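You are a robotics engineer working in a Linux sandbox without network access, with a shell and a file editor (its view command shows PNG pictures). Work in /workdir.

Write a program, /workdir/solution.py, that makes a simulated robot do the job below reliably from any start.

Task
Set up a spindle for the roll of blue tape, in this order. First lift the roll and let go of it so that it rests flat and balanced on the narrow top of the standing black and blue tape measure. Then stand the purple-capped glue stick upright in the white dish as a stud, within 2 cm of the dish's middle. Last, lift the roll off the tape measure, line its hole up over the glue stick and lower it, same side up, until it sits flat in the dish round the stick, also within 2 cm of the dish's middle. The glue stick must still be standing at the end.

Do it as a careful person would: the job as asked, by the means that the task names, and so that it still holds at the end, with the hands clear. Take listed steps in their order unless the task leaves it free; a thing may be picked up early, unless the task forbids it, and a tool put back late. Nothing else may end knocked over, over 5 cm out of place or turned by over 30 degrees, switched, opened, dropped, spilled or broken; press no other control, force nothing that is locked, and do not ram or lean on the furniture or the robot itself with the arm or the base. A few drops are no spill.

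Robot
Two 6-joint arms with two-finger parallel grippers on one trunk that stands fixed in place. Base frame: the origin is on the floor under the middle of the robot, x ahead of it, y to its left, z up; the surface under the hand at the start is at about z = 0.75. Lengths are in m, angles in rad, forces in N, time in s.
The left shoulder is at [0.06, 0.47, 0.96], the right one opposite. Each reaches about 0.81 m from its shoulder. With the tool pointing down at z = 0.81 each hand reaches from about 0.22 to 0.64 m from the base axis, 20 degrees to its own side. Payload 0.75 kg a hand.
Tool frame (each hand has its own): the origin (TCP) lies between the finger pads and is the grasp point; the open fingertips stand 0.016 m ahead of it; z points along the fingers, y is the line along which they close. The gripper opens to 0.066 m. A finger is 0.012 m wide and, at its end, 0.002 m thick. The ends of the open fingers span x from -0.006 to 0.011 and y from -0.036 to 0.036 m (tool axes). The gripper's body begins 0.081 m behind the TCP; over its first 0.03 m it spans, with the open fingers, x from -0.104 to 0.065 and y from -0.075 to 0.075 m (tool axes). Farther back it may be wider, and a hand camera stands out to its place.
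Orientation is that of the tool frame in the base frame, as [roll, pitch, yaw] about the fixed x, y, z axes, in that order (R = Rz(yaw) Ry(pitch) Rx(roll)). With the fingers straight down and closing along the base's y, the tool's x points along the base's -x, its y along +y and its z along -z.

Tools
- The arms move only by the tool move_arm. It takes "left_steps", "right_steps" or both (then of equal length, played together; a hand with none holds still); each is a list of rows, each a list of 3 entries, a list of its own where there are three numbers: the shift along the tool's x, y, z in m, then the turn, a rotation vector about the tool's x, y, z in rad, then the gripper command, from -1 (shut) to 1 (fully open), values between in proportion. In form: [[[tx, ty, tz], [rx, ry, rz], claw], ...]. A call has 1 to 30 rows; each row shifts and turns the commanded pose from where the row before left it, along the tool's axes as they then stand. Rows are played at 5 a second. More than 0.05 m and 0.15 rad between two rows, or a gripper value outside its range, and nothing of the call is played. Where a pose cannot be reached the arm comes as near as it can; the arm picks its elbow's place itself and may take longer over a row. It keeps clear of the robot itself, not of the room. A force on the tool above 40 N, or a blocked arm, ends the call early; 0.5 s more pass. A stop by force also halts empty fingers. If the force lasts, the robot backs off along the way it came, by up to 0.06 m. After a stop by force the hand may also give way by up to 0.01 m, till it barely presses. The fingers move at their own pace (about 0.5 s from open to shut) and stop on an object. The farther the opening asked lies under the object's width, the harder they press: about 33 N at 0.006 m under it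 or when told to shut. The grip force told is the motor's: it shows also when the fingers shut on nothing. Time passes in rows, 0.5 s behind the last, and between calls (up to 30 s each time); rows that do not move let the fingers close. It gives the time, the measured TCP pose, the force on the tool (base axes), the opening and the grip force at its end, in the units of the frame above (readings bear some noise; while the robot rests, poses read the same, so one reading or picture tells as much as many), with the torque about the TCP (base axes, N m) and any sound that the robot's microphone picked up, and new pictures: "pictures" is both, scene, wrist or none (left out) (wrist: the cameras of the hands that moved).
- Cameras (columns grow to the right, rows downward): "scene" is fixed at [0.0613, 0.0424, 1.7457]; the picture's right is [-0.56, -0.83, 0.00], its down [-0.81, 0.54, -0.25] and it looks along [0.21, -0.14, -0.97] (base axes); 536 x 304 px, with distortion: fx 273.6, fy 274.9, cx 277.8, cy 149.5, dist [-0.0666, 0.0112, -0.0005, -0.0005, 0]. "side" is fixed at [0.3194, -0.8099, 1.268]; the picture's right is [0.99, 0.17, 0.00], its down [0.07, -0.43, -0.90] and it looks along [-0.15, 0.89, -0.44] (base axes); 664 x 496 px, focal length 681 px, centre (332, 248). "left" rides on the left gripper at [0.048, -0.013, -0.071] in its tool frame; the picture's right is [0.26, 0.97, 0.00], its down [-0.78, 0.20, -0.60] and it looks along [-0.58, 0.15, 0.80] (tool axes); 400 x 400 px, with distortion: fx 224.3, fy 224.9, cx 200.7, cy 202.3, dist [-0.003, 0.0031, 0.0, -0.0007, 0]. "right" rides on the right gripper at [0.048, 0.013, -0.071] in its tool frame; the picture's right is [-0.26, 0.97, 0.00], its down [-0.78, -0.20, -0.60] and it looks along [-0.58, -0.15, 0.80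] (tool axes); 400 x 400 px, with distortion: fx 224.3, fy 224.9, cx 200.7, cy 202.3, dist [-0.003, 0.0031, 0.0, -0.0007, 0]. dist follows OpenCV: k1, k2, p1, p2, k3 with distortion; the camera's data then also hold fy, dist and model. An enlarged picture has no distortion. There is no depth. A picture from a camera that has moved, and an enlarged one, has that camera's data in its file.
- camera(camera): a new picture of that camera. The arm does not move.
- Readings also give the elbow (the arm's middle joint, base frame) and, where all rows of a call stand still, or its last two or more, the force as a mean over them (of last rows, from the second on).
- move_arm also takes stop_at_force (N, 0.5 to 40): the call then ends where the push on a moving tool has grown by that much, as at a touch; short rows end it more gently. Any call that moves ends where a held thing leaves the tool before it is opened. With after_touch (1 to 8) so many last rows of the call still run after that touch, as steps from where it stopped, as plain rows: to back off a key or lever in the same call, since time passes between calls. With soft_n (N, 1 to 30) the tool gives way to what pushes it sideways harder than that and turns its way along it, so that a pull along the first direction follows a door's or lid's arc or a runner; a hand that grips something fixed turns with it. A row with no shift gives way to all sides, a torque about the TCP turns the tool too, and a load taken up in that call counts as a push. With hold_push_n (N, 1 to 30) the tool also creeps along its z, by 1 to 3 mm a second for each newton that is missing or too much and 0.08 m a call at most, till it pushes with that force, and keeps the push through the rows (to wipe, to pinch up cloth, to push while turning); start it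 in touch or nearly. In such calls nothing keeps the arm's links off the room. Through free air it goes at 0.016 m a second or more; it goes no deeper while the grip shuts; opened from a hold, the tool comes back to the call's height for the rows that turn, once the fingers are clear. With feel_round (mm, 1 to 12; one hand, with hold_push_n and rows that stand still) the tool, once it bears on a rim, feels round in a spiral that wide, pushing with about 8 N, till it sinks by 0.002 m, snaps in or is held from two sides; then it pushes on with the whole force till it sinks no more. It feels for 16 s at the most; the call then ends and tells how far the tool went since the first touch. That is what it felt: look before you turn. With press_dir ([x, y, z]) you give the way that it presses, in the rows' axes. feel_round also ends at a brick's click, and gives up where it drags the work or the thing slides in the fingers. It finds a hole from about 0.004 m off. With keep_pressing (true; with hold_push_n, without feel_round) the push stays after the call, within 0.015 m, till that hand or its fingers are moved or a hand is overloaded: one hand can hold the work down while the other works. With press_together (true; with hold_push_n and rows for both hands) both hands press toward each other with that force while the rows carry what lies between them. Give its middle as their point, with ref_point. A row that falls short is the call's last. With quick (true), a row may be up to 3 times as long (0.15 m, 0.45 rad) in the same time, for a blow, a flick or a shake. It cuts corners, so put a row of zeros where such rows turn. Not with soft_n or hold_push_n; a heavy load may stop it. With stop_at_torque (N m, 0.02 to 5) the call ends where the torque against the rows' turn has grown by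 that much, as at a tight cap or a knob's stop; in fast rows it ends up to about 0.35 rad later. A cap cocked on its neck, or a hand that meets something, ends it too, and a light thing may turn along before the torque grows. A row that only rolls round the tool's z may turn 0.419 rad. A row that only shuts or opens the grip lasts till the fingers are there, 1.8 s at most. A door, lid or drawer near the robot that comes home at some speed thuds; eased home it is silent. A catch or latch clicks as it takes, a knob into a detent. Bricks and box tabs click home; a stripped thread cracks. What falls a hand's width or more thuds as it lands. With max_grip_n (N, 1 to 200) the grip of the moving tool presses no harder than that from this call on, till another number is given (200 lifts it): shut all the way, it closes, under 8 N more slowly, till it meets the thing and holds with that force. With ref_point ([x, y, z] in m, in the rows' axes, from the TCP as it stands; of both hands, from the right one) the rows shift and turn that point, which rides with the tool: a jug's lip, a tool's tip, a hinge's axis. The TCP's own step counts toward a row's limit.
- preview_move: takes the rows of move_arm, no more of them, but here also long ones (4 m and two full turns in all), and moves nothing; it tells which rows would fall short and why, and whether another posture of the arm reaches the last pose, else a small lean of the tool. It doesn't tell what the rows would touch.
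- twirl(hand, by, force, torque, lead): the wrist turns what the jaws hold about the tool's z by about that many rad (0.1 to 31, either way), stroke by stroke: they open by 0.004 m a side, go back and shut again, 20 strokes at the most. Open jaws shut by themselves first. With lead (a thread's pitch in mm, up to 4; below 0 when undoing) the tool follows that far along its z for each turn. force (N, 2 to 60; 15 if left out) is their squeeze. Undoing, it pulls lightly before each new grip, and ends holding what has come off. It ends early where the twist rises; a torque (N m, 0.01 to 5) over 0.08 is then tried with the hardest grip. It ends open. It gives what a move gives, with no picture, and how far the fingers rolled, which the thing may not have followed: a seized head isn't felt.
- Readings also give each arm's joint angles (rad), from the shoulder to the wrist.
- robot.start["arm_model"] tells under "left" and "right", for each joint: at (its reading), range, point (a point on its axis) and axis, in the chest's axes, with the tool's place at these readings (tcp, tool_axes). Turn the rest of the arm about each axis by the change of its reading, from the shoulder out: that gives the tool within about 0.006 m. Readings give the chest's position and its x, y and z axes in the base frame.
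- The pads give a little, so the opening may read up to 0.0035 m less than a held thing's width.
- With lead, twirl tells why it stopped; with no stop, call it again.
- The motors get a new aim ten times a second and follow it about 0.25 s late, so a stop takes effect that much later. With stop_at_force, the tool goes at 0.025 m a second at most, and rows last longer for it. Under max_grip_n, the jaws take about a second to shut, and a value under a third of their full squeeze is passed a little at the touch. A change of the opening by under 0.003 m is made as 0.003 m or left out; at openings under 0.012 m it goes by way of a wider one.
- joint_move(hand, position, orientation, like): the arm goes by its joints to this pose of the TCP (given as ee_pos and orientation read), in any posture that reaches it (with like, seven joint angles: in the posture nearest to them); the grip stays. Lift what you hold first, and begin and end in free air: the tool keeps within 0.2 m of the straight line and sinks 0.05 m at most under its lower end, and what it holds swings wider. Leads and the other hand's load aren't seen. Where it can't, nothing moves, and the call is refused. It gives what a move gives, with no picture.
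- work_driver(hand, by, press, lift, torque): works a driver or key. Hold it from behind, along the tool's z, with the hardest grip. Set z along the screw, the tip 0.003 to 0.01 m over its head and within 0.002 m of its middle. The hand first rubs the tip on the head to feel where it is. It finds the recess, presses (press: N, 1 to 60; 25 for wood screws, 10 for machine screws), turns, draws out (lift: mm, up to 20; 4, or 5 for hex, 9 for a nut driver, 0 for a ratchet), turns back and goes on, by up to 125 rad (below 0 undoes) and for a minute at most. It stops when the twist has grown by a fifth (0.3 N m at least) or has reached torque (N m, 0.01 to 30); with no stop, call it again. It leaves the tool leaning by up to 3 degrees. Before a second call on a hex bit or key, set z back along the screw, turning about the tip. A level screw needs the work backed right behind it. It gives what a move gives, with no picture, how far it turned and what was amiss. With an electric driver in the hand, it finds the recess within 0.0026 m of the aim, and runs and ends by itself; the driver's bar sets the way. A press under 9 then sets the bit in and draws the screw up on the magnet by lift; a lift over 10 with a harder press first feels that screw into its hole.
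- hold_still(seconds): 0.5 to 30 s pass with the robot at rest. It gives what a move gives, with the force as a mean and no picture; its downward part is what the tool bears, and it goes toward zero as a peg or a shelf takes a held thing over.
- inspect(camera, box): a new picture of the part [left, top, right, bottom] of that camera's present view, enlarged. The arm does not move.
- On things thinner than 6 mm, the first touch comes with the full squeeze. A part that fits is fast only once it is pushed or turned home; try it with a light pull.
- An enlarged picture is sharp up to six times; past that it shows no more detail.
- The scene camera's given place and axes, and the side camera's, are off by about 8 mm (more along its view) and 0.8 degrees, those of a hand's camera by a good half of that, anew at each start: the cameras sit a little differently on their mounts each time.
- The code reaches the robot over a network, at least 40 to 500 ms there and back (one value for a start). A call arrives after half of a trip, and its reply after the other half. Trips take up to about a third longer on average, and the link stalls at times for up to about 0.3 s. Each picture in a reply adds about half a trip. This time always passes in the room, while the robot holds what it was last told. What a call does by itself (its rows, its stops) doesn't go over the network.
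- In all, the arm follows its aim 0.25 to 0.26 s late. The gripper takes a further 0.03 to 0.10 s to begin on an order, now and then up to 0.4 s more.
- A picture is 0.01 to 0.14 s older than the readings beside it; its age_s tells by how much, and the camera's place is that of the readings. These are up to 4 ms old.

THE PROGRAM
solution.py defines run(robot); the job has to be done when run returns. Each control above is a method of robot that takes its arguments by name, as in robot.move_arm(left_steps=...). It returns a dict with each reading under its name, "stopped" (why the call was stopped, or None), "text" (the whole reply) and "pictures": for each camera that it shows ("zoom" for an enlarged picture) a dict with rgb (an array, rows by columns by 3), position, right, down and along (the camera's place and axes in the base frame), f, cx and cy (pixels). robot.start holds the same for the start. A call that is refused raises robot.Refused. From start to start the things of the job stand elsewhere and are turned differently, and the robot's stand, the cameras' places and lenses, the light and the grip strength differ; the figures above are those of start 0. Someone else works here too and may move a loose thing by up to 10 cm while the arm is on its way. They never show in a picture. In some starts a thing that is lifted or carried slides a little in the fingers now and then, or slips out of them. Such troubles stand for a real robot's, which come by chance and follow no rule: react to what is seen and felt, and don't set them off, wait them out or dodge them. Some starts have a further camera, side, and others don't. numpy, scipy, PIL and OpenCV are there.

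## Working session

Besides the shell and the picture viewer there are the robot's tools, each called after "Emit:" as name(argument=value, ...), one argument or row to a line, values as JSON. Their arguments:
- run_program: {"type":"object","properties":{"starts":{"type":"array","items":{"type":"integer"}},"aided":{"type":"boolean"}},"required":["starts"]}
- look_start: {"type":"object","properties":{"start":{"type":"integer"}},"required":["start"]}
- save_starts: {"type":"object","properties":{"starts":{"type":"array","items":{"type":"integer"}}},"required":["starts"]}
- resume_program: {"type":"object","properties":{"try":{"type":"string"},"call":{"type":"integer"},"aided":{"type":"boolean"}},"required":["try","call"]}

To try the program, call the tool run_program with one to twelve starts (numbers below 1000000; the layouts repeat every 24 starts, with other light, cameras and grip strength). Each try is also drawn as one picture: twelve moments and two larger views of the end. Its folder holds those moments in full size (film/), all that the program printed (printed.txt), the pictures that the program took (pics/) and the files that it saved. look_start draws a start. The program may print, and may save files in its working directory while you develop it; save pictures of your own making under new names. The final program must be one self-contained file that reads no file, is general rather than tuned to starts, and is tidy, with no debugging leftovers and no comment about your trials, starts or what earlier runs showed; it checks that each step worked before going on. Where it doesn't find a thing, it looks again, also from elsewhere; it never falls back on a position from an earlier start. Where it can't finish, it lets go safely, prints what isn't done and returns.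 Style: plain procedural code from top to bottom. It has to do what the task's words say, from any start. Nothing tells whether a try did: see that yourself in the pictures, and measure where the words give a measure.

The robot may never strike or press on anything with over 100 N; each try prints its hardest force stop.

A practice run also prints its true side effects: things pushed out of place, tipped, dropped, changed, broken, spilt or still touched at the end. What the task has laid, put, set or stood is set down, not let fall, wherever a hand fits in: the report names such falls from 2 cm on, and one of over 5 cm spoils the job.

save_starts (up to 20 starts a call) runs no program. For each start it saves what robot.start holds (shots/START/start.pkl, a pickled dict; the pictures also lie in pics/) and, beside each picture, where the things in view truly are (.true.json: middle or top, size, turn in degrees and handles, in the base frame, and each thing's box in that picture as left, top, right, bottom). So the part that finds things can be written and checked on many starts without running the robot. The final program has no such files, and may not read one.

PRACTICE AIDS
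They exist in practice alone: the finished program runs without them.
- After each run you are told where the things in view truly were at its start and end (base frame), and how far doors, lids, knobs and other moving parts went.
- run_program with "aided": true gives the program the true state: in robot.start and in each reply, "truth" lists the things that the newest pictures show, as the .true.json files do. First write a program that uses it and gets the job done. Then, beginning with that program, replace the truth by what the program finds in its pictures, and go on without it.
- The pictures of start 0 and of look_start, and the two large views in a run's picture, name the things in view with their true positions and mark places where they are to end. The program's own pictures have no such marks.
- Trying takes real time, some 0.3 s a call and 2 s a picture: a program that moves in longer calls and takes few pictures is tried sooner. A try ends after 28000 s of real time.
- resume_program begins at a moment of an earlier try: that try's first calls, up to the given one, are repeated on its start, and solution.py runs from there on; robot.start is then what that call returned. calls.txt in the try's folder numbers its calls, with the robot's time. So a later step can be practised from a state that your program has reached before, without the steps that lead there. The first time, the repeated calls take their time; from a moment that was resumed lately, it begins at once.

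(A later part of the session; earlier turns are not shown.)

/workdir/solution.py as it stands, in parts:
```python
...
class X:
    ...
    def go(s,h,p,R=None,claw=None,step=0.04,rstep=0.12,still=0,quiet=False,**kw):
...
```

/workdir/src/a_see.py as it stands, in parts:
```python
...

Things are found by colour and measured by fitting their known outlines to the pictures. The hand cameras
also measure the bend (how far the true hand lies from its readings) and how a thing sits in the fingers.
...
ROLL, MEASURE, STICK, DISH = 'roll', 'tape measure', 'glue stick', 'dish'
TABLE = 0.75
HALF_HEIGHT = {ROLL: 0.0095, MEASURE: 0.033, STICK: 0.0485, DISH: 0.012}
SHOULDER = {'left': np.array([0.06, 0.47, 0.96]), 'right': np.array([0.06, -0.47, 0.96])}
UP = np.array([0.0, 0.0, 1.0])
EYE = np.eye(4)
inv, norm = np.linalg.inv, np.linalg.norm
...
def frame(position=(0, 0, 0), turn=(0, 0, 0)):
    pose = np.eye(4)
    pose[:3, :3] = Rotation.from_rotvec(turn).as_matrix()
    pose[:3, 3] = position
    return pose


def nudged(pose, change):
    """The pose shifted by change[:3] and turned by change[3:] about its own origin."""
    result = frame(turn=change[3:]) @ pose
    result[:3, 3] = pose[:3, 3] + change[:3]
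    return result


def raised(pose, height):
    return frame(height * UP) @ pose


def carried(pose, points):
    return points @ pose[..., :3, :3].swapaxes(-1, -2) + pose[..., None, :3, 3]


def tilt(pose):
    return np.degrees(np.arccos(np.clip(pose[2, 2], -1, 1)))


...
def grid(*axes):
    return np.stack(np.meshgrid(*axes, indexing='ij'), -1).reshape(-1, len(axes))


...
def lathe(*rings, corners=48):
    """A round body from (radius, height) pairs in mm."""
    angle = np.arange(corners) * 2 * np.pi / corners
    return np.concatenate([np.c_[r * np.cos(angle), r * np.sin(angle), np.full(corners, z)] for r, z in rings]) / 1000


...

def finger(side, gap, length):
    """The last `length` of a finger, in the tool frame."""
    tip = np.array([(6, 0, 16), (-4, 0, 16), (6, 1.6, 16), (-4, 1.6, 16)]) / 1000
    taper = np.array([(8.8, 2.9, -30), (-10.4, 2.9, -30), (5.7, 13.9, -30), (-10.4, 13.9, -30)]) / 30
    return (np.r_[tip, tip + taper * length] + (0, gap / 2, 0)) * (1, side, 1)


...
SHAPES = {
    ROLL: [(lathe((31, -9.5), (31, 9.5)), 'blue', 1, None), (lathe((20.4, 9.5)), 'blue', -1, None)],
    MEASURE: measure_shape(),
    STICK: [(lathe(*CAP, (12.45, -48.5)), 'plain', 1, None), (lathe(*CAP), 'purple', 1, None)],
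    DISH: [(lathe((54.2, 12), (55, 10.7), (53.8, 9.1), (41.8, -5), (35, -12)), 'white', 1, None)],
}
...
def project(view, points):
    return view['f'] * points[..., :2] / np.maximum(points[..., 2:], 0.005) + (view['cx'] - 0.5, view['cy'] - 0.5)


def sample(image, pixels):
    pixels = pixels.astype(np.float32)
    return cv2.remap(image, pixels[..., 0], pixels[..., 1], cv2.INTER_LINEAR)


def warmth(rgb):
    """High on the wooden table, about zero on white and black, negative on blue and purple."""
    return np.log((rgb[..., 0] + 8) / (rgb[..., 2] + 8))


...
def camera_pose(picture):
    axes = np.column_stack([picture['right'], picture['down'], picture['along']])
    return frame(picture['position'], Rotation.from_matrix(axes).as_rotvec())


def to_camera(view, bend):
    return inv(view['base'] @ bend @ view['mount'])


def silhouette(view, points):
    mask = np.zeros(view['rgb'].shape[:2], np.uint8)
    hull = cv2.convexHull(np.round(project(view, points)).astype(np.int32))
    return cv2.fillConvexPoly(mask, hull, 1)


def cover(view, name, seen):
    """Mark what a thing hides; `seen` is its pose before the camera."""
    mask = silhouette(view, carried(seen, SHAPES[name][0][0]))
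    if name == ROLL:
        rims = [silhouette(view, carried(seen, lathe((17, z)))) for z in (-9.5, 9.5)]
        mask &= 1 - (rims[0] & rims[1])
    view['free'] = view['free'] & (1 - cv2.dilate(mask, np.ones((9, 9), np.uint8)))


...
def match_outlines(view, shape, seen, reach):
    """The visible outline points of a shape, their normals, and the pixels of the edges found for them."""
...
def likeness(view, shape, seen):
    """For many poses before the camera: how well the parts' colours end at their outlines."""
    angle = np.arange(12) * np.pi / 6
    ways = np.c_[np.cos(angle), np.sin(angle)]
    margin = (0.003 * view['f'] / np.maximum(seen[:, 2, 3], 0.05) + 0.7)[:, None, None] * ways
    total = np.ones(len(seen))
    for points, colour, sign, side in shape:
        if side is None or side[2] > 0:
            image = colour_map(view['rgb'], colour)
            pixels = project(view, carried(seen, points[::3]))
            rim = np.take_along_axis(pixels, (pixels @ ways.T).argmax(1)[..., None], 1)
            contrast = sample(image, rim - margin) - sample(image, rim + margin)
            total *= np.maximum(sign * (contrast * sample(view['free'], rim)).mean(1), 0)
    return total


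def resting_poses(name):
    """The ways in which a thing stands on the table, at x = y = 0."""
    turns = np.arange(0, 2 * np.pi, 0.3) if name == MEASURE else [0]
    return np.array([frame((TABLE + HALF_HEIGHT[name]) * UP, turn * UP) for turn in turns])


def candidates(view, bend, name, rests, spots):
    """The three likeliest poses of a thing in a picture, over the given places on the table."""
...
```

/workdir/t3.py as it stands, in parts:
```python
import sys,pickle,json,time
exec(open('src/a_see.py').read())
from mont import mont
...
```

```bash
cd /workdir && python3 - <<'E'
s=open('src/a_see.py').read()
s=s.replace('''def finger(side, gap, length):
    """The last `length` of a finger, in the tool frame."""''','''def finger(side, gap, *depths):
    """Cross-sections of a finger at these depths behind its tip, in the tool frame."""''')
s=s.replace("return (np.r_[tip, tip + taper * length] + (0, gap / 2, 0)) * (1, side, 1)","return (np.concatenate([tip + taper * depth for depth in depths]) + (0, gap / 2, 0)) * (1, side, 1)")
s=s.replace("points[::3]","points[::1 + len(points) // 40]")
open('src/a_see.py','w').write(s)
E
cat > src/b_act.py <<'E'


def spread(bend=(0, 0), shift=(0, 0, 0), turn=(0, 0, 0)):
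    """A covariance from the bend's shift and turn and the thing's shifts and turns (mm and degrees)."""
    deviation = np.r_[np.repeat(bend, 3), shift, turn] * np.tile(np.repeat([0.001, np.pi / 180], 3), 2)
    return np.diag(deviation ** 2 + 1e-12)


def fit_loosely(view, shape, belief):
    """Like fit, for a thing that may lie anywhere within its covariance."""
    bend, pose, covariance = belief
    changes = np.random.default_rng(0).multivariate_normal(np.zeros(6), covariance[6:, 6:], 4000)
    poses = np.array([nudged(pose, change) for change in changes])
    likeliest = poses[likeness(view, shape, to_camera(view, bend) @ poses).argmax()]
    return max((fit(view, shape, (bend, start, covariance), 0.004) for start in (pose, likeliest)), key=lambda r: r[1])


# ---------------------------------------------------------------- moving

def tool(w, hand):
    reading = w['reading']
    return frame(reading[f'{hand}_ee_pos'], Rotation.from_euler('xyz', reading[f'{hand}_orientation']).as_rotvec())


def move(w, hand, goal, pace=0.03):
    """Move by the difference between the goal and the reading, so that repeated moves take up the arm's lag."""
    now = tool(w, hand)
    shift = goal[:3, 3] - now[:3, 3]
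    turn = Rotation.from_matrix(now[:3, :3].T @ goal[:3, :3]).as_rotvec()
    count = min(30, 1 + int(max(norm(shift) / pace, norm(turn) / 0.1)))
    rows = [[(shift @ (now @ frame(turn=turn * i / count))[:3, :3] / count).tolist(), (turn / count).tolist(),
             w['claw'][hand]] for i in range(count)]
    w['reading'] = w['robot'].move_arm(**{f'{hand}_steps': rows})
    return tool(w, hand)[:3, 3] - goal[:3, 3]


def set_claw(w, hand, claw):
    w['claw'][hand] = claw
    w['reading'] = w['robot'].move_arm(**{f'{hand}_steps': [[[0, 0, 0], [0, 0, 0], claw]] * 3})
    return w['reading'][f'{hand}_finger_gap']


def safe_level(w, pose):
    """The pose, raised if need be so that the fingers and their load clear everything on the table."""
    lowest = carried(pose, np.array([(0, 0, 0.016)]))[0, 2]
    if w['held']:
        lowest = carried(pose @ w['grasp'], SHAPES[w['held']][0][0])[:, 2].min()
    return raised(pose, max(0, TABLE + 0.13 - lowest))


def rise(w, hand):
    goal = safe_level(w, tool(w, hand))
    for _ in range(3):
        if goal[2, 3] - tool(w, hand)[2, 3] < 0.005:
            break
        move(w, hand, raised(goal, 0.01), pace=0.02)


def travel(w, hand, goal):
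    rise(w, hand)
    goal = safe_level(w, goal)
    for _ in range(3):
        if norm(move(w, hand, goal, pace=0.025)) < 0.02:
            return
    raise RuntimeError(f'the {hand} arm does not get there')


def park(w, hand):
    goal = frame((0.3, SHOULDER[hand][1] + 0.03 * np.sign(SHOULDER[hand][1]), 1.03), (0, np.pi, 0))
    if norm(tool(w, hand)[:3, 3] - goal[:3, 3]) > 0.04:
        travel(w, hand, goal)


# ---------------------------------------------------------------- looking

def snap(w, camera, bend=EYE, around=None, size=0.06):
    """A picture without distortion: the whole view, or `size` to each side of the pose `around`."""
    lens = w['robot'].start['pictures'][camera]
    on_hand = camera in SHOULDER
    view = dict(lens, base=tool(w, camera) if on_hand else camera_pose(lens), mount=w['mount'].get(camera, EYE))
    whole = np.array(lens['rgb'].shape[1::-1])
    middle = half = whole / 2
    if around is not None:
        point = (to_camera(view, bend) @ around)[:3, 3]
        half = half * np.clip(lens['f'] * size / max(point[2], 0.01) / half[1], 1 / 6, 1)
        middle = np.clip(project(view, point), half, whole - half)
    box = np.round(np.r_[middle - half, middle + half]).astype(int).tolist()
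    picture = w['robot'].inspect(camera=camera, box=box)['pictures']['zoom']
    view.update(picture, rgb=picture['rgb'].astype(np.float32), free=np.ones(picture['rgb'].shape[:2], np.uint8))
    view['free'][[0, 1, -2, -1]] = view['free'][:, [0, 1, -2, -1]] = 0
    if on_hand:
        view['base'] = camera_pose(picture) @ inv(w['nominal'][camera])
        for side in (-1, 1):
            points = finger(side, w['reading'][f'{camera}_finger_gap'], 0, 0.06)
            hide(view, silhouette(view, carried(inv(view['mount']), points)))
    return view


def snap_past_load(w, hand, bend, around=None, size=0.06):
    view = snap(w, hand, bend, around, size)
    if w['held']:
        cover(view, w['held'], inv(view['mount']) @ w['grasp'])
    return view


def calibrate(w, hand):
    """Find the hand camera's true place on the hand from the fingertips in its picture."""
    for claw, lean in ((1, 0), (0.2, 0), (1, -0.25), (0.2, -0.25), (1, 0.25), (0.2, 0.25)):
        move(w, hand, nudged(frame(tool(w, hand)[:3, 3], (0, np.pi, 0)), np.array([0, 0, 0, 0, -lean, 0])))
        gap = set_claw(w, hand, claw)
        view = snap(w, hand, around=tool(w, hand) @ frame((0, 0, 0.012)), size=0.055)
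        view.update(base=EYE, free=np.ones_like(view['free']))
        shape = [(finger(side, gap, 0, 0.02), 'plain', 1, None) for side in (-1, 1)]
        shape += [(finger(side, gap, 0.018, 0.05), 'plain', 1, np.zeros(3)) for side in (-1, 1)]
        belief, share = fit_loosely(view, shape, (EYE, EYE, spread(shift=(4, 4, 4))))
        if share > 0.8:
            w['mount'][hand] = inv(belief[1]) @ w['nominal'][hand]
            set_claw(w, hand, 1)
            return
    raise RuntimeError(f'the {hand} fingertips cannot be made out')


def first_belief(name, bend, pose, camera):
    doubt = (8, 2.5) if camera in SHOULDER else (8, 0.8)
    turn = (0.3, 0.3, 15 if name == MEASURE else 0)
    if name == ROLL and pose[2, 3] > TABLE + 0.05:
        return bend, pose, spread(doubt, (15, 15, 3), (4, 4, 0))
    return bend, pose, spread(doubt, (15, 15, 0.5), turn)


def search(w, camera, view, name, spots):
    """Look for a thing in a picture and check each candidate in an enlarged one. Gives a belief, or None."""
    bend = w['bend'].get(camera, EYE)
    rests = resting_poses(name)
    if name == ROLL and name in w['pose'] and w['pose'][name][2, 3] > TABLE + 0.05:
        rests = np.array([raised(rests[0], 0.061)])
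    for pose in candidates(view, bend, name, rests, spots):
        close = snap_past_load(w, camera, bend, pose, 0.035 + norm(SHAPES[name][0][0], axis=1).max())
        belief, share = fit(close, SHAPES[name], first_belief(name, bend, pose, camera), 0.008)
        if share > GOOD:
            w['pose'][name] = belief[1]
            return belief
    return None


def survey(w, names):
    """Find things anywhere on the table."""
    spots = grid(np.arange(0.15, 0.65, 0.005), np.arange(-0.65, 0.65, 0.005))
    for hand in SHOULDER:
        park(w, hand)
    view = w['overview'] = snap(w, 'scene')
    for name in names:
        belief = search(w, 'scene', view, name, spots)
        if belief is None:
            raise RuntimeError(f'the {name} is not to be found')
        cover(view, name, to_camera(view, EYE) @ belief[1])


def locate(w, hand, name):
    """Find a thing near its last known place with the hand camera."""
    spots = w['pose'][name][:2, 3] + grid(*[np.arange(-0.14, 0.14, 0.004)] * 2)
    belief = search(w, hand, snap_past_load(w, hand, w['bend'][hand]), name, spots)
    if belief is None:
        raise RuntimeError(f'the {name} is not where it was')
    w['bend'][hand], w['looked from'] = belief[0], tool(w, hand)
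    return belief


def follow(w, hand, name, belief, needed=True):
    """Update a belief from where the hand is now."""
    bend, pose, covariance = belief
    way = norm(tool(w, hand)[:3, 3] - w['looked from'][:3, 3])
    belief = bend, pose, covariance + spread((0.5 + 10 * way, 0.15 + 3 * way))
    view = snap_past_load(w, hand, bend, pose, 0.02 + norm(SHAPES[name][0][0], axis=1).max())
    better, share = fit(view, SHAPES[name], belief, 0.005)
    if share > GOOD:
        belief = better
    elif needed:
        raise RuntimeError(f'the {name} is not where it was')
    w['bend'][hand], w['pose'][name], w['looked from'] = belief[0], belief[1], tool(w, hand)
    return belief


def check_grasp(w, hand):
    """Measure how the held thing sits in the fingers."""
    name = w['held']
    if abs(w['reading'][f'{hand}_finger_gap'] - WIDTH[name]) < 0.008:
        view = dict(snap(w, hand, around=tool(w, hand) @ w['grasp'], size=0.055), base=EYE)
        belief, share = fit_loosely(view, SHAPES[name], (EYE, w['grasp'], spread(shift=(5, 1, 5), turn=(3, 10, 0))))
        if share > GOOD:
            w['grasp'] = belief[1]
            return
    w['held'] = None
    raise RuntimeError(f'the {name} is not in the fingers')


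# ---------------------------------------------------------------- planning

HAND = np.concatenate([finger(side, 0.066, *np.arange(0, 0.09, 0.01)) for side in (-1, 1)] + [
    grid(np.linspace(-0.104, 0.065, 12), np.linspace(-0.075, 0.075, 11), [-0.081]),
    grid([0.03, 0.05, 0.07], np.linspace(-0.035, 0.035, 5), [-0.06])])
WIDTH = {ROLL: 0.061, STICK: 0.024}
GOOD = 0.5


def planned_grasp(name, lean):
    """How an upright thing is to sit in the fingers when they lean outward by `lean`."""
    upright = frame((0.001, 0, 0.01), (0, np.pi - lean, 0))
    return upright @ frame((0, 0, -0.0035 if name == ROLL else 0))


def tool_for(point, heading, grasp):
    """The tool pose that holds a thing upright with its middle at this point."""
    pose = frame(turn=heading * UP) @ frame(turn=(0, np.pi, 0))
    axis = pose[:3, :3] @ grasp[:3, 2]
    turn = np.cross(axis, UP)
    pose = frame(turn=turn * np.arctan2(norm(turn), axis[2]) / max(norm(turn), 1e-9)) @ pose
    pose[:3, 3] = point - pose[:3, :3] @ grasp[:3, 3]
    return pose


def best_heading(w, hand, name, grasp, point):
    """The cost and the heading of the easiest way for a hand to hold a thing at this point."""
    others = [carried(pose, part[0][::2]) for other, pose in w['pose'].items() for part in SHAPES[other]
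              if other != name and norm(pose[:2, 3] - point[:2]) > 0.025]
    obstacles = np.concatenate(others + [[(0, 0, 0)]])
    outward = point - SHOULDER[hand]
    options = [(np.inf, 0)]
    for twist in np.radians(np.arange(-90, 91, 10)):
        heading = np.arctan2(outward[1], outward[0]) + twist
        pose = tool_for(point, heading, grasp)
        wrist = carried(pose, np.array([(0, 0, -0.2)]))[0]
        stretch = [norm(wrist + height * UP - SHOULDER[hand]) for height in (0, TABLE + 0.19 - pose[2, 3])]
        if 0.2 < min(stretch) and max(stretch) < 0.595:
            points = carried(pose, HAND)
            room = np.maximum(cdist(points[:, :2], obstacles[:, :2]), points[:, 2:] - obstacles[:, 2]).min()
            options.append((abs(twist) + 150 * max(0, 0.02 - room) + 30 * max(0, max(stretch) - 0.57), heading))
    return min(options)


def best_plan(w, name, target):
    """The cost, hand and grasp for carrying a thing to the target point in one go."""
    options = []
    for hand in SHOULDER:
        for lean in np.radians(np.arange(0, 26, 5)):
            grasp = planned_grasp(name, lean)
            cost = sum(best_heading(w, hand, name, grasp, point)[0] for point in (w['pose'][name][:3, 3], target))
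            options.append((cost + 2 * lean, hand, grasp))
    return min(options, key=lambda option: option[0])


def relay_spot(w, name):
    """A bare place on the table that both hands reach."""
    view = w['overview']
    spots = grid(np.arange(0.24, 0.45, 0.02), np.arange(-0.12, 0.13, 0.02), [TABLE])
    patch = lathe(*[(radius, 0) for radius in range(5, 56, 5)])
    wood = sample(warmth(view['rgb']), project(view, carried(to_camera(view, EYE), spots[:, None] + patch)))
    clutter = np.median(wood) - np.percentile(wood, 1, axis=1)
    room = cdist(spots[:, :2], [pose[:2, 3] for other, pose in w['pose'].items() if other != name]).min(1)
    stretch = cdist(spots[:, :2], [shoulder[:2] for shoulder in SHOULDER.values()]).max(1)
    cost = 3 * np.maximum(clutter, 0.3) + 20 * np.maximum(0.15 - room, 0) + 10 * np.maximum(stretch - 0.54, 0)
    return spots[cost.argmin()] + HALF_HEIGHT[name] * UP


def seat(name, base, pose):
    """Where the middle of a thing is to rest on a base that has this pose."""
    if base == MEASURE:
        return carried(pose, np.array([(0.0, 0, 0.038)]))[0]
    return np.r_[pose[:2, 3], TABLE + 0.002 + HALF_HEIGHT[name]]


# ---------------------------------------------------------------- handling

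def line_up(w, hand, goal, heights, tolerance=0.0007):
    """Sink through these heights above the goal, until the hand is right over it."""
    for height in heights:
        miss = norm(move(w, hand, raised(goal, height))[:2])
        if miss < tolerance:
            break
    return miss


def sink(w, hand, goal, height):
    """Go down to this height above the goal in short steps; a step that falls short means something is in the way."""
    start = tool(w, hand)[2, 3] - goal[2, 3]
    for level in np.linspace(start, height, 2 + int(abs(start - height) / 0.015))[1:]:
        miss = move(w, hand, raised(goal, level), pace=0.008)
    return miss


def pick(w, hand, name, grasp, belief):
    heading = best_heading(w, hand, name, grasp, belief[1][:3, 3])[1]
    entry = 0.012 if name == ROLL else 0.055

    def goal():
        return tool_for(belief[1][:3, 3], heading, grasp) @ inv(belief[0])

    move(w, hand, raised(goal(), entry + 0.055))
    for height in (0.035, 0.015):
        sink(w, hand, goal(), entry + height)
        belief = follow(w, hand, name, belief)
    line_up(w, hand, goal(), entry + np.arange(0.011, 0.002, -0.002))
    if sink(w, hand, goal(), 0)[2] > 0.004:
        raise RuntimeError(f'the fingers do not pass the {name}')
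    set_claw(w, hand, -1)
    w['held'], w['grasp'] = name, inv(tool(w, hand) @ belief[0]) @ belief[1]
    check_grasp(w, hand)
    rise(w, hand)
    check_grasp(w, hand)


def put(w, hand, base, point):
    name = w['held']
    heading = best_heading(w, hand, name, w['grasp'], point)[1]
    entry = 2 * HALF_HEIGHT[STICK] if base == STICK else 0.004
    belief = None

    def goal():
        return tool_for(point, heading, w['grasp']) @ inv(w['bend'][hand])

    above = raised(goal(), entry + 0.05)
    for side in (-1, 1) if base else ():
        swing = side * (0.08 if name == ROLL else 0.03) / norm(point[:2] - SHOULDER[hand][:2])
        travel(w, hand, frame(SHOULDER[hand], swing * UP) @ frame(-SHOULDER[hand]) @ raised(goal(), entry + 0.05))
        check_grasp(w, hand)
        belief = follow(w, hand, base, belief) if belief else locate(w, hand, base)
        point = seat(name, base, belief[1])
    travel(w, hand, raised(goal(), entry + 0.05))
    for height in (0.03, 0.015):
        sink(w, hand, goal(), entry + height)
        check_grasp(w, hand)
        if base:
            belief = follow(w, hand, base, belief, needed=False)
            point = seat(name, base, belief[1])
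    line_up(w, hand, goal(), entry + np.arange(0.011, 0.002, -0.002))
    sink(w, hand, goal(), 0.004)
    for _ in range(5):
        if move(w, hand, raised(tool(w, hand), -0.003))[2] > 0.002:
            break
    w['pose'][name] = tool(w, hand) @ w['bend'][hand] @ w['grasp']
    set_claw(w, hand, 1)
    w['held'] = None
    rise(w, hand)
    view = snap(w, hand, w['bend'][hand], w['pose'][name], 0.07)
    placed, share = fit_loosely(view, SHAPES[name], (w['bend'][hand], w['pose'][name], spread((1, 0.3), (5, 5, 4), (5, 5, 0))))
    print(f'{name} put: off {1000 * (placed[1][:3, 3] - point)} mm, tilt {tilt(placed[1]):.1f}, share {share:.2f}')
    w['pose'][name] = placed[1]


def transfer(w, name, base):
    """Carry a thing to its base, or to a relay spot if no hand reaches both. True if it went to the base."""
    target = seat(name, base, w['pose'][base])
    cost, hand, grasp = best_plan(w, name, target)
    if cost > 3:
        base, target = None, relay_spot(w, name)
        cost, hand, grasp = best_plan(w, name, target)
    print(f'{name} to {base} by {hand} cost {cost:.2f} lean {180 - tilt(grasp):.0f}')
    for other in SHOULDER:
        if other != hand:
            park(w, other)
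    point = w['pose'][name][:3, 3]
    above = tool_for(point, best_heading(w, hand, name, grasp, point)[1], grasp)
    travel(w, hand, raised(above, 0.11))
    belief = locate(w, hand, name)
    if norm(belief[1][:3, 3] - point) > 0.03:
        return False
    pick(w, hand, name, grasp, belief)
    put(w, hand, base, target)
    return base is not None


def run(robot):
    w = dict(robot=robot, reading=robot.start, claw=dict.fromkeys(SHOULDER, 1), bend=dict.fromkeys(SHOULDER, EYE),
             pose={}, held=None)
    w['nominal'] = {hand: inv(tool(w, hand)) @ camera_pose(robot.start['pictures'][hand]) for hand in SHOULDER}
    w['mount'] = dict(w['nominal'])
    for hand in SHOULDER:
        calibrate(w, hand)
    survey(w, (ROLL, STICK, DISH, MEASURE))
    for name, base in ((ROLL, MEASURE), (STICK, DISH), (ROLL, STICK)):
        for _ in range(4):
            if transfer(w, name, base):
                break
    for hand in SHOULDER:
        park(w, hand)
E
python3 - <<'E'
s=open('/workdir/src/a_see.py').read()
s=s.replace('''def cover(view, name, seen):''','''def hide(view, mask):
    view['free'] = view['free'] & (1 - cv2.dilate(mask, np.ones((9, 9), np.uint8)))


def cover(view, name, seen):''')
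s=s.replace("""        mask &= 1 - (rims[0] & rims[1])
    view['free'] = view['free'] & (1 - cv2.dilate(mask, np.ones((9, 9), np.uint8)))
""","""        mask &= 1 - (rims[0] & rims[1])
    hide(view, mask)
""")
open('/workdir/src/a_see.py','w').write(s)
E
cat > src/dev.py <<'E'


# ======================= development wrapper (not part of the final program)
import pickle as _pk, traceback as _tb, sys as _sys, time as _time
np.set_printoptions(precision=1, suppress=True, linewidth=200)
_TN={ROLL:'insulating tape',MEASURE:'tape measure',STICK:'glue stick',DISH:'trinket dish'}
_D=dict(truth={},log=[],n=0,out=open('dev.txt','w'),calls=0,w=None)
def _p(*a): print(*a,file=_D['out'],flush=True)
_print=print
def print(*a,**k):
    _print(*a,**k)
    if 'file' not in k: _print('>>',*a,file=_D['out'],flush=True)
class _Spy:
    def __init__(s,r): s.r=r; s.start=r.start; s.Refused=r.Refused; s.note(r.start)
    def note(s,o):
        t=o.get('truth')
        if isinstance(t,dict): t=t.get('things')
        for x in t or []: _D['truth'][x['name']]=dict(x,call=_D['calls'])
    def __getattr__(s,k):
        def f(**a):
            _D['calls']+=1
            o=getattr(s.r,k)(**a); s.note(o)
            if o.get('stopped'): _p('   STOPPED',o['stopped'],'|',o['text'][:300])
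            elif 'sound' in o.get('text','').lower(): _p('   SOUND',[l for l in o['text'].split('\n') if 'sound' in l.lower()])
            return o
        return f
def _tr(name):
    t=_D['truth'].get(_TN.get(name))
    return '' if not t else f"T[{t['call']}] {np.array(t['centre'])*1e3} tilt {t.get('tilt')} yaw {t.get('yaw')}"
def _rv(T): return np.degrees(Rotation.from_matrix(T[:3,:3]).as_rotvec())
_fit=fit
def _draw(view,shape,b,label):
    im=(255*(view['rgb'][...,::-1]/255)**.7).astype(np.uint8).copy()
    im[view['free']==0]=(im[view['free']==0]*.7+(40,0,0)).astype(np.uint8)
    seen=to_camera(view,b[0])@b[1];mm=.001*view['f']/max(seen[2,3],.05)
    try:
        sp,n,e=match_outlines(view,shape,seen,max(3,.5*mm));u=project(view,carried(seen,sp));r=((u-e)*n).sum(1)
        for a,x in zip(u,r): cv2.circle(im,tuple(np.round(a).astype(int).tolist()),1,(0,255,0) if abs(x)<.4*mm+.5 else (0,0,255),-1)
    except Exception as ex: label+=' ERR'
    cv2.putText(im,label,(3,14),0,.5,(0,255,255),1);return im
def _note(view,shape,belief,b,q,who):
    name=next((n for n in SHAPES if SHAPES[n] is shape),'other');k=_D['n'];_D['n']+=1
    cv2.imwrite(f'd{k:03}.jpg',_draw(view,shape,b,f'{k} {who} {name} {q:.2f}'))
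    _D['log'].append(dict(k=k,who=who,name=name,shape=None if name!='other' else shape,view=dict(view,rgb=view['rgb'].astype(np.uint8)),prior=belief,post=b,share=q,truth=dict(_D['truth']),call=_D['calls']))
    rel=inv(view['base']@b[0])@b[1];rel0=inv(view['base']@belief[0])@belief[1]
    _p(f"  fit{k} c{_D['calls']} {who} {name} q={q:.2f} pose {b[1][:3,3]*1e3} tilt {tilt(b[1]):.1f} rel {rel[:3,3]*1e3} d {(rel-rel0)[:3,3]*1e3} bend {b[0][:3,3]*1e3} {_rv(b[0])} {_tr(name)}")
def fit(view,shape,belief,*a,**k):
    b,q=_fit(view,shape,belief,*a,**k);who=_sys._getframe(1).f_code.co_name
    if who not in('<genexpr>','fit_loosely','<listcomp>'): _note(view,shape,belief,b,q,who)
    return b,q
_fl=fit_loosely
def fit_loosely(view,shape,belief,*a,**k):
    b,q=_fl(view,shape,belief,*a,**k);_note(view,shape,belief,b,q,_sys._getframe(1).f_code.co_name);return b,q
_move=move
def move(w,hand,goal,*a,**k):
    _D['w']=w;r=_move(w,hand,goal,*a,**k);T=tool(w,hand);o=goal[:2,3]-SHOULDER[hand][:2];H=frame(turn=np.arctan2(o[1],o[0])*UP)[:3,:3]
    _p(f"c{_D['calls']} t{w['reading']['clock']:.0f} {_sys._getframe(1).f_code.co_name} {hand[0]} goal {goal[:3,3]*1e3} err {H.T@(T[:3,3]-goal[:3,3])*1e3} rot {H.T@_rv(T@inv(goal))} gap {w['reading'][hand+'_finger_gap']*1e3:.1f}")
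    return r
_run=run
def run(robot):
    t0=_time.process_time()
    try: _run(_Spy(robot))
    except Exception:
        _print(_tb.format_exc()[-700:]);_p(_tb.format_exc())
    finally:
        _pk.dump(_D['log'],open('fits.pkl','wb'));_print('calls',_D['calls'],'fits',_D['n'],'cpu',round(_time.process_time()-t0))
E
cat > mk.sh <<'E'
#!/bin/bash
cd /workdir; if [ "$1" = final ]; then cat src/a_see.py src/b_act.py > solution.py; else cat src/a_see.py src/b_act.py src/dev.py > solution.py; fi
python3 -m pyflakes solution.py 2>/dev/null; python3 -c "import ast;ast.parse(open('solution.py').read())"
E
chmod +x mk.sh; ./mk.sh; wc -l solution.py
```

```text
725 solution.py
```

Emit:
run_program(
  starts=[5,4],
  aided=true,
)

```text
start 5: the program ran to its end; ended at 198 s after 170 calls; force stops 0; side effects: none; picture: runs/007_start5/film.png
truly, at the start (base frame, m): insulating tape middle [0.269, 0.173, 0.759], turned 25.0 degrees; tape measure middle [0.438, 0.336, 0.783], turned -135.0 degrees; glue stick middle [0.253, -0.149, 0.798], turned -53.0 degrees; trinket dish middle [0.458, 0.089, 0.762], turned 63.0 degrees; scale hook middle [0.531, 0.017, 0.757], turned to -0.1 degrees (shut -100.0, open 100.0); battery lid catch middle [0.586, 0.001, 0.778], turned to -0.0 degrees (shut 0.0, open 30.0); battery lid middle [0.6, 0.015, 0.778], turned to -0.0 degrees (shut 0.0, open 120.0); spool of fishing line middle [0.365, -0.322, 0.76], turned -90.0 degrees; scale unit button middle [0.648, -0.003, 0.78], slid to -0.0 (shut 0.0, open 0.002); scale zero button middle [0.648, 0.015, 0.78], slid to -0.0 (shut 0.0, open 0.002); scale power button middle [0.649, 0.032, 0.78], slid to -0.0 (shut 0.0, open 0.002); treble hook middle [0.6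, 0.246, 0.757], turned 170.0 degrees; fish scale middle [0.655, 0.015, 0.764], turned -91.0 degrees; treble hook middle [0.608, 0.196, 0.757], turned 175.0 degrees; shad lure middle [0.634, 0.231, 0.757], turned -99.0 degrees; charging cord middle [0.61, 0.565, 0.755]
truly, at the end (base frame, m): insulating tape middle [0.439, 0.336, 0.826], turned 61.0 degrees; tape measure middle [0.438, 0.336, 0.783], turned -135.0 degrees; glue stick middle [0.456, 0.089, 0.806], turned -19.0 degrees; trinket dish middle [0.458, 0.089, 0.762], turned 63.0 degrees; treble hook middle [0.6, 0.246, 0.757], turned 170.0 degrees; treble hook middle [0.608, 0.196, 0.757], turned 175.0 degrees; shad lure middle [0.634, 0.231, 0.757], turned -99.0 degrees; earphone lead middle [0.692, 0.426, 0.751]; perch lure middle [0.721, 0.316, 0.757], turned -81.0 degrees; small link pack middle [0.667, 0.165, 0.754], turned -77.0 degrees; charging cord middle [0.61, 0.565, 0.755]; link pack lid middle [0.703, 0.171, 0.76], turned to -0.0 degrees (shut 0.0, open 170.0); left earbud cord middle [0.706, 0.479, 0.753]; spool of fishing line middle [0.365, -0.322, 0.76], turned -90.0 degrees; right earbud cord middle [0.754, 0.407, 0.753]; earbud middle [0.685, 0.537, 0.756], turned 125.0 degrees
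truly, parts that move: scale hook turns from -100 (shut) to 100 (open) degrees: -0.1 at the start, -0.1 to -0.1 on the way, -0.1 at the end; battery lid catch turns from 0 (shut) to 30 (open) degrees: -0 at the start, -0 to -0 on the way, -0 at the end; battery lid turns from 0 (shut) to 120 (open) degrees: -0 at the start, -0 to -0 on the way, -0 at the end; scale unit button slides from 0 (shut) to 2 (open) mm: -0 at the start, -0 to -0 on the way, -0 at the end; scale zero button slides from 0 (shut) to 2 (open) mm: -0 at the start, -0 to -0 on the way, -0 at the end; scale power button slides from 0 (shut) to 2 (open) mm: -0 at the start, -0 to -0 on the way, -0 at the end; scale ring turns from -100 (shut) to 100 (open) degrees: 15.1 at the start, 15.1 to 15.1 on the way, 15.1 at the end; load stem slides from -1 (shut) to 6 (open) mm: -0 at the start, -0 to -0 on the way, -0 at the end
roll to tape measure by left cost 0.00 lean 0
roll put: off [ 1.4 -0.7  3.8] mm, tilt 3.0, share 0.95
glue stick to None by right cost 0.00 lean 0
glue stick put: off [2.5 0.8 0.8] mm, tilt 0.2, share 0.79
glue stick to dish by left cost 0.41 lean 0
glue stick put: off [ 1.2 -1.6  8.4] mm, tilt 4.9, share 0.76
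roll to glue stick by left cost 0.40 lean 0
Traceback (most recent call last):
  File "solution.py", line 721, in run
    try: _run(_Spy(robot))
         ~~~~^^^^^^^^^^^^^
  File "solution.py", line 656, in run
    if transfer(w, name, base):
       ~~~~~~~~^^^^^^^^^^^^^^^
  File "solution.py", line 641, in transfer
    pick(w, hand, name, grasp, belief)
    ~~~~^^^^^^^^^^^^^^^^^^^^^^^^^^^^^^
  File "solution.py", line 575, in pick
    belief = follow(w, hand, name, belief)
  File "solution.py", line 453, in follow
    raise RuntimeError(f'the {name} is not where it was')
RuntimeError: the roll is not where it was

calls 170 fits 45 cpu 4

start 4: the program ran to its end; ended at 40 s after 31 calls; force stops 0; side effects: none; picture: runs/007_start4/film.png
truly, at the start (base frame, m): insulating tape middle [0.301, -0.076, 0.759], turned -176.0 degrees; tape measure middle [0.284, 0.107, 0.783], turned 169.0 degrees; glue stick middle [0.426, -0.405, 0.798], turned 132.0 degrees; trinket dish middle [0.304, -0.401, 0.762], turned -80.0 degrees; scale hook middle [0.531, -0.083, 0.757], turned to -0.1 degrees (shut -100.0, open 100.0); battery lid middle [0.6, -0.084, 0.778], turned to -0.0 degrees (shut 0.0, open 120.0); spool of fishing line middle [0.365, -0.588, 0.76], turned -90.0 degrees; treble hook middle [0.608, 0.096, 0.757], turned 175.0 degrees; scale power button middle [0.649, -0.067, 0.78], slid to -0.0 (shut 0.0, open 0.002); scale zero button middle [0.648, -0.085, 0.78], slid to -0.0 (shut 0.0, open 0.002); scale unit button middle [0.648, -0.102, 0.78], slid to -0.0 (shut 0.0, open 0.002); treble hook middle [0.6, 0.146, 0.757], turned 170.0 degrees; fish scale middle [0.655, -0.085, 0.764], turned -91.0 degrees; shad lure middle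 [0.634, 0.131, 0.757], turned -99.0 degrees
truly, at the end (base frame, m): insulating tape middle [0.301, -0.076, 0.759], turned -176.0 degrees; tape measure middle [0.284, 0.107, 0.783], turned 169.0 degrees; glue stick middle [0.426, -0.405, 0.798], turned 132.0 degrees; trinket dish middle [0.304, -0.401, 0.762], turned -80.0 degrees; scale hook middle [0.531, -0.083, 0.757], turned to -0.1 degrees (shut -100.0, open 100.0); spool of fishing line middle [0.365, -0.588, 0.76], turned -90.0 degrees; battery lid middle [0.6, -0.084, 0.778], turned to -0.0 degrees (shut 0.0, open 120.0); scale zero button middle [0.648, -0.085, 0.78], slid to -0.0 (shut 0.0, open 0.002); scale power button middle [0.649, -0.067, 0.78], slid to -0.0 (shut 0.0, open 0.002); scale unit button middle [0.648, -0.102, 0.78], slid to -0.0 (shut 0.0, open 0.002); treble hook middle [0.608, 0.096, 0.757], turned 175.0 degrees; fish scale middle [0.655, -0.085, 0.764], turned -91.0 degrees; treble hook middle [0.6, 0.146, 0.757], turned 170.0 degrees; shad lure middle [0.634, 0.131, 0.757], turned -99.0 degrees; small link pack middle [0.667, 0.066, 0.754], turned -77.0 degrees; link pack lid middle [0.703, 0.071, 0.76], turned to -0.0 degrees (shut 0.0, open 170.0)
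truly, parts that move: scale hook turns from -100 (shut) to 100 (open) degrees: -0.1 at the start, -0.1 to -0.1 on the way, -0.1 at the end; battery lid turns from 0 (shut) to 120 (open) degrees: -0 at the start, -0 to -0 on the way, -0 at the end; scale power button slides from 0 (shut) to 2 (open) mm: -0 at the start, -0 to -0 on the way, -0 at the end; scale zero button slides from 0 (shut) to 2 (open) mm: -0 at the start, -0 to -0 on the way, -0 at the end; scale unit button slides from 0 (shut) to 2 (open) mm: -0 at the start, -0 to -0 on the way, -0 at the end; scale ring turns from -100 (shut) to 100 (open) degrees: 15.1 at the start, 15.1 to 15.1 on the way, 15.1 at the end; load stem slides from -1 (shut) to 6 (open) mm: -0 at the start, -0 to -0 on the way, -0 at the end; battery lid catch turns from 0 (shut) to 30 (open) degrees: -0 at the start, -0 to -0 on the way, -0 at the end
roll to None by left cost inf lean 0
Traceback (most recent call last):
  File "solution.py", line 721, in run
    try: _run(_Spy(robot))
         ~~~~^^^^^^^^^^^^^
  File "solution.py", line 656, in run
    if transfer(w, name, base):
       ~~~~~~~~^^^^^^^^^^^^^^^
  File "solution.py", line 641, in transfer
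    pick(w, hand, name, grasp, belief)
    ~~~~^^^^^^^^^^^^^^^^^^^^^^^^^^^^^^
  File "solution.py", line 578, in pick
    raise RuntimeError(f'the fingers do not pass the {name}')
RuntimeError: the fingers do not pass the roll

calls 31 fits 9 cpu 1
```

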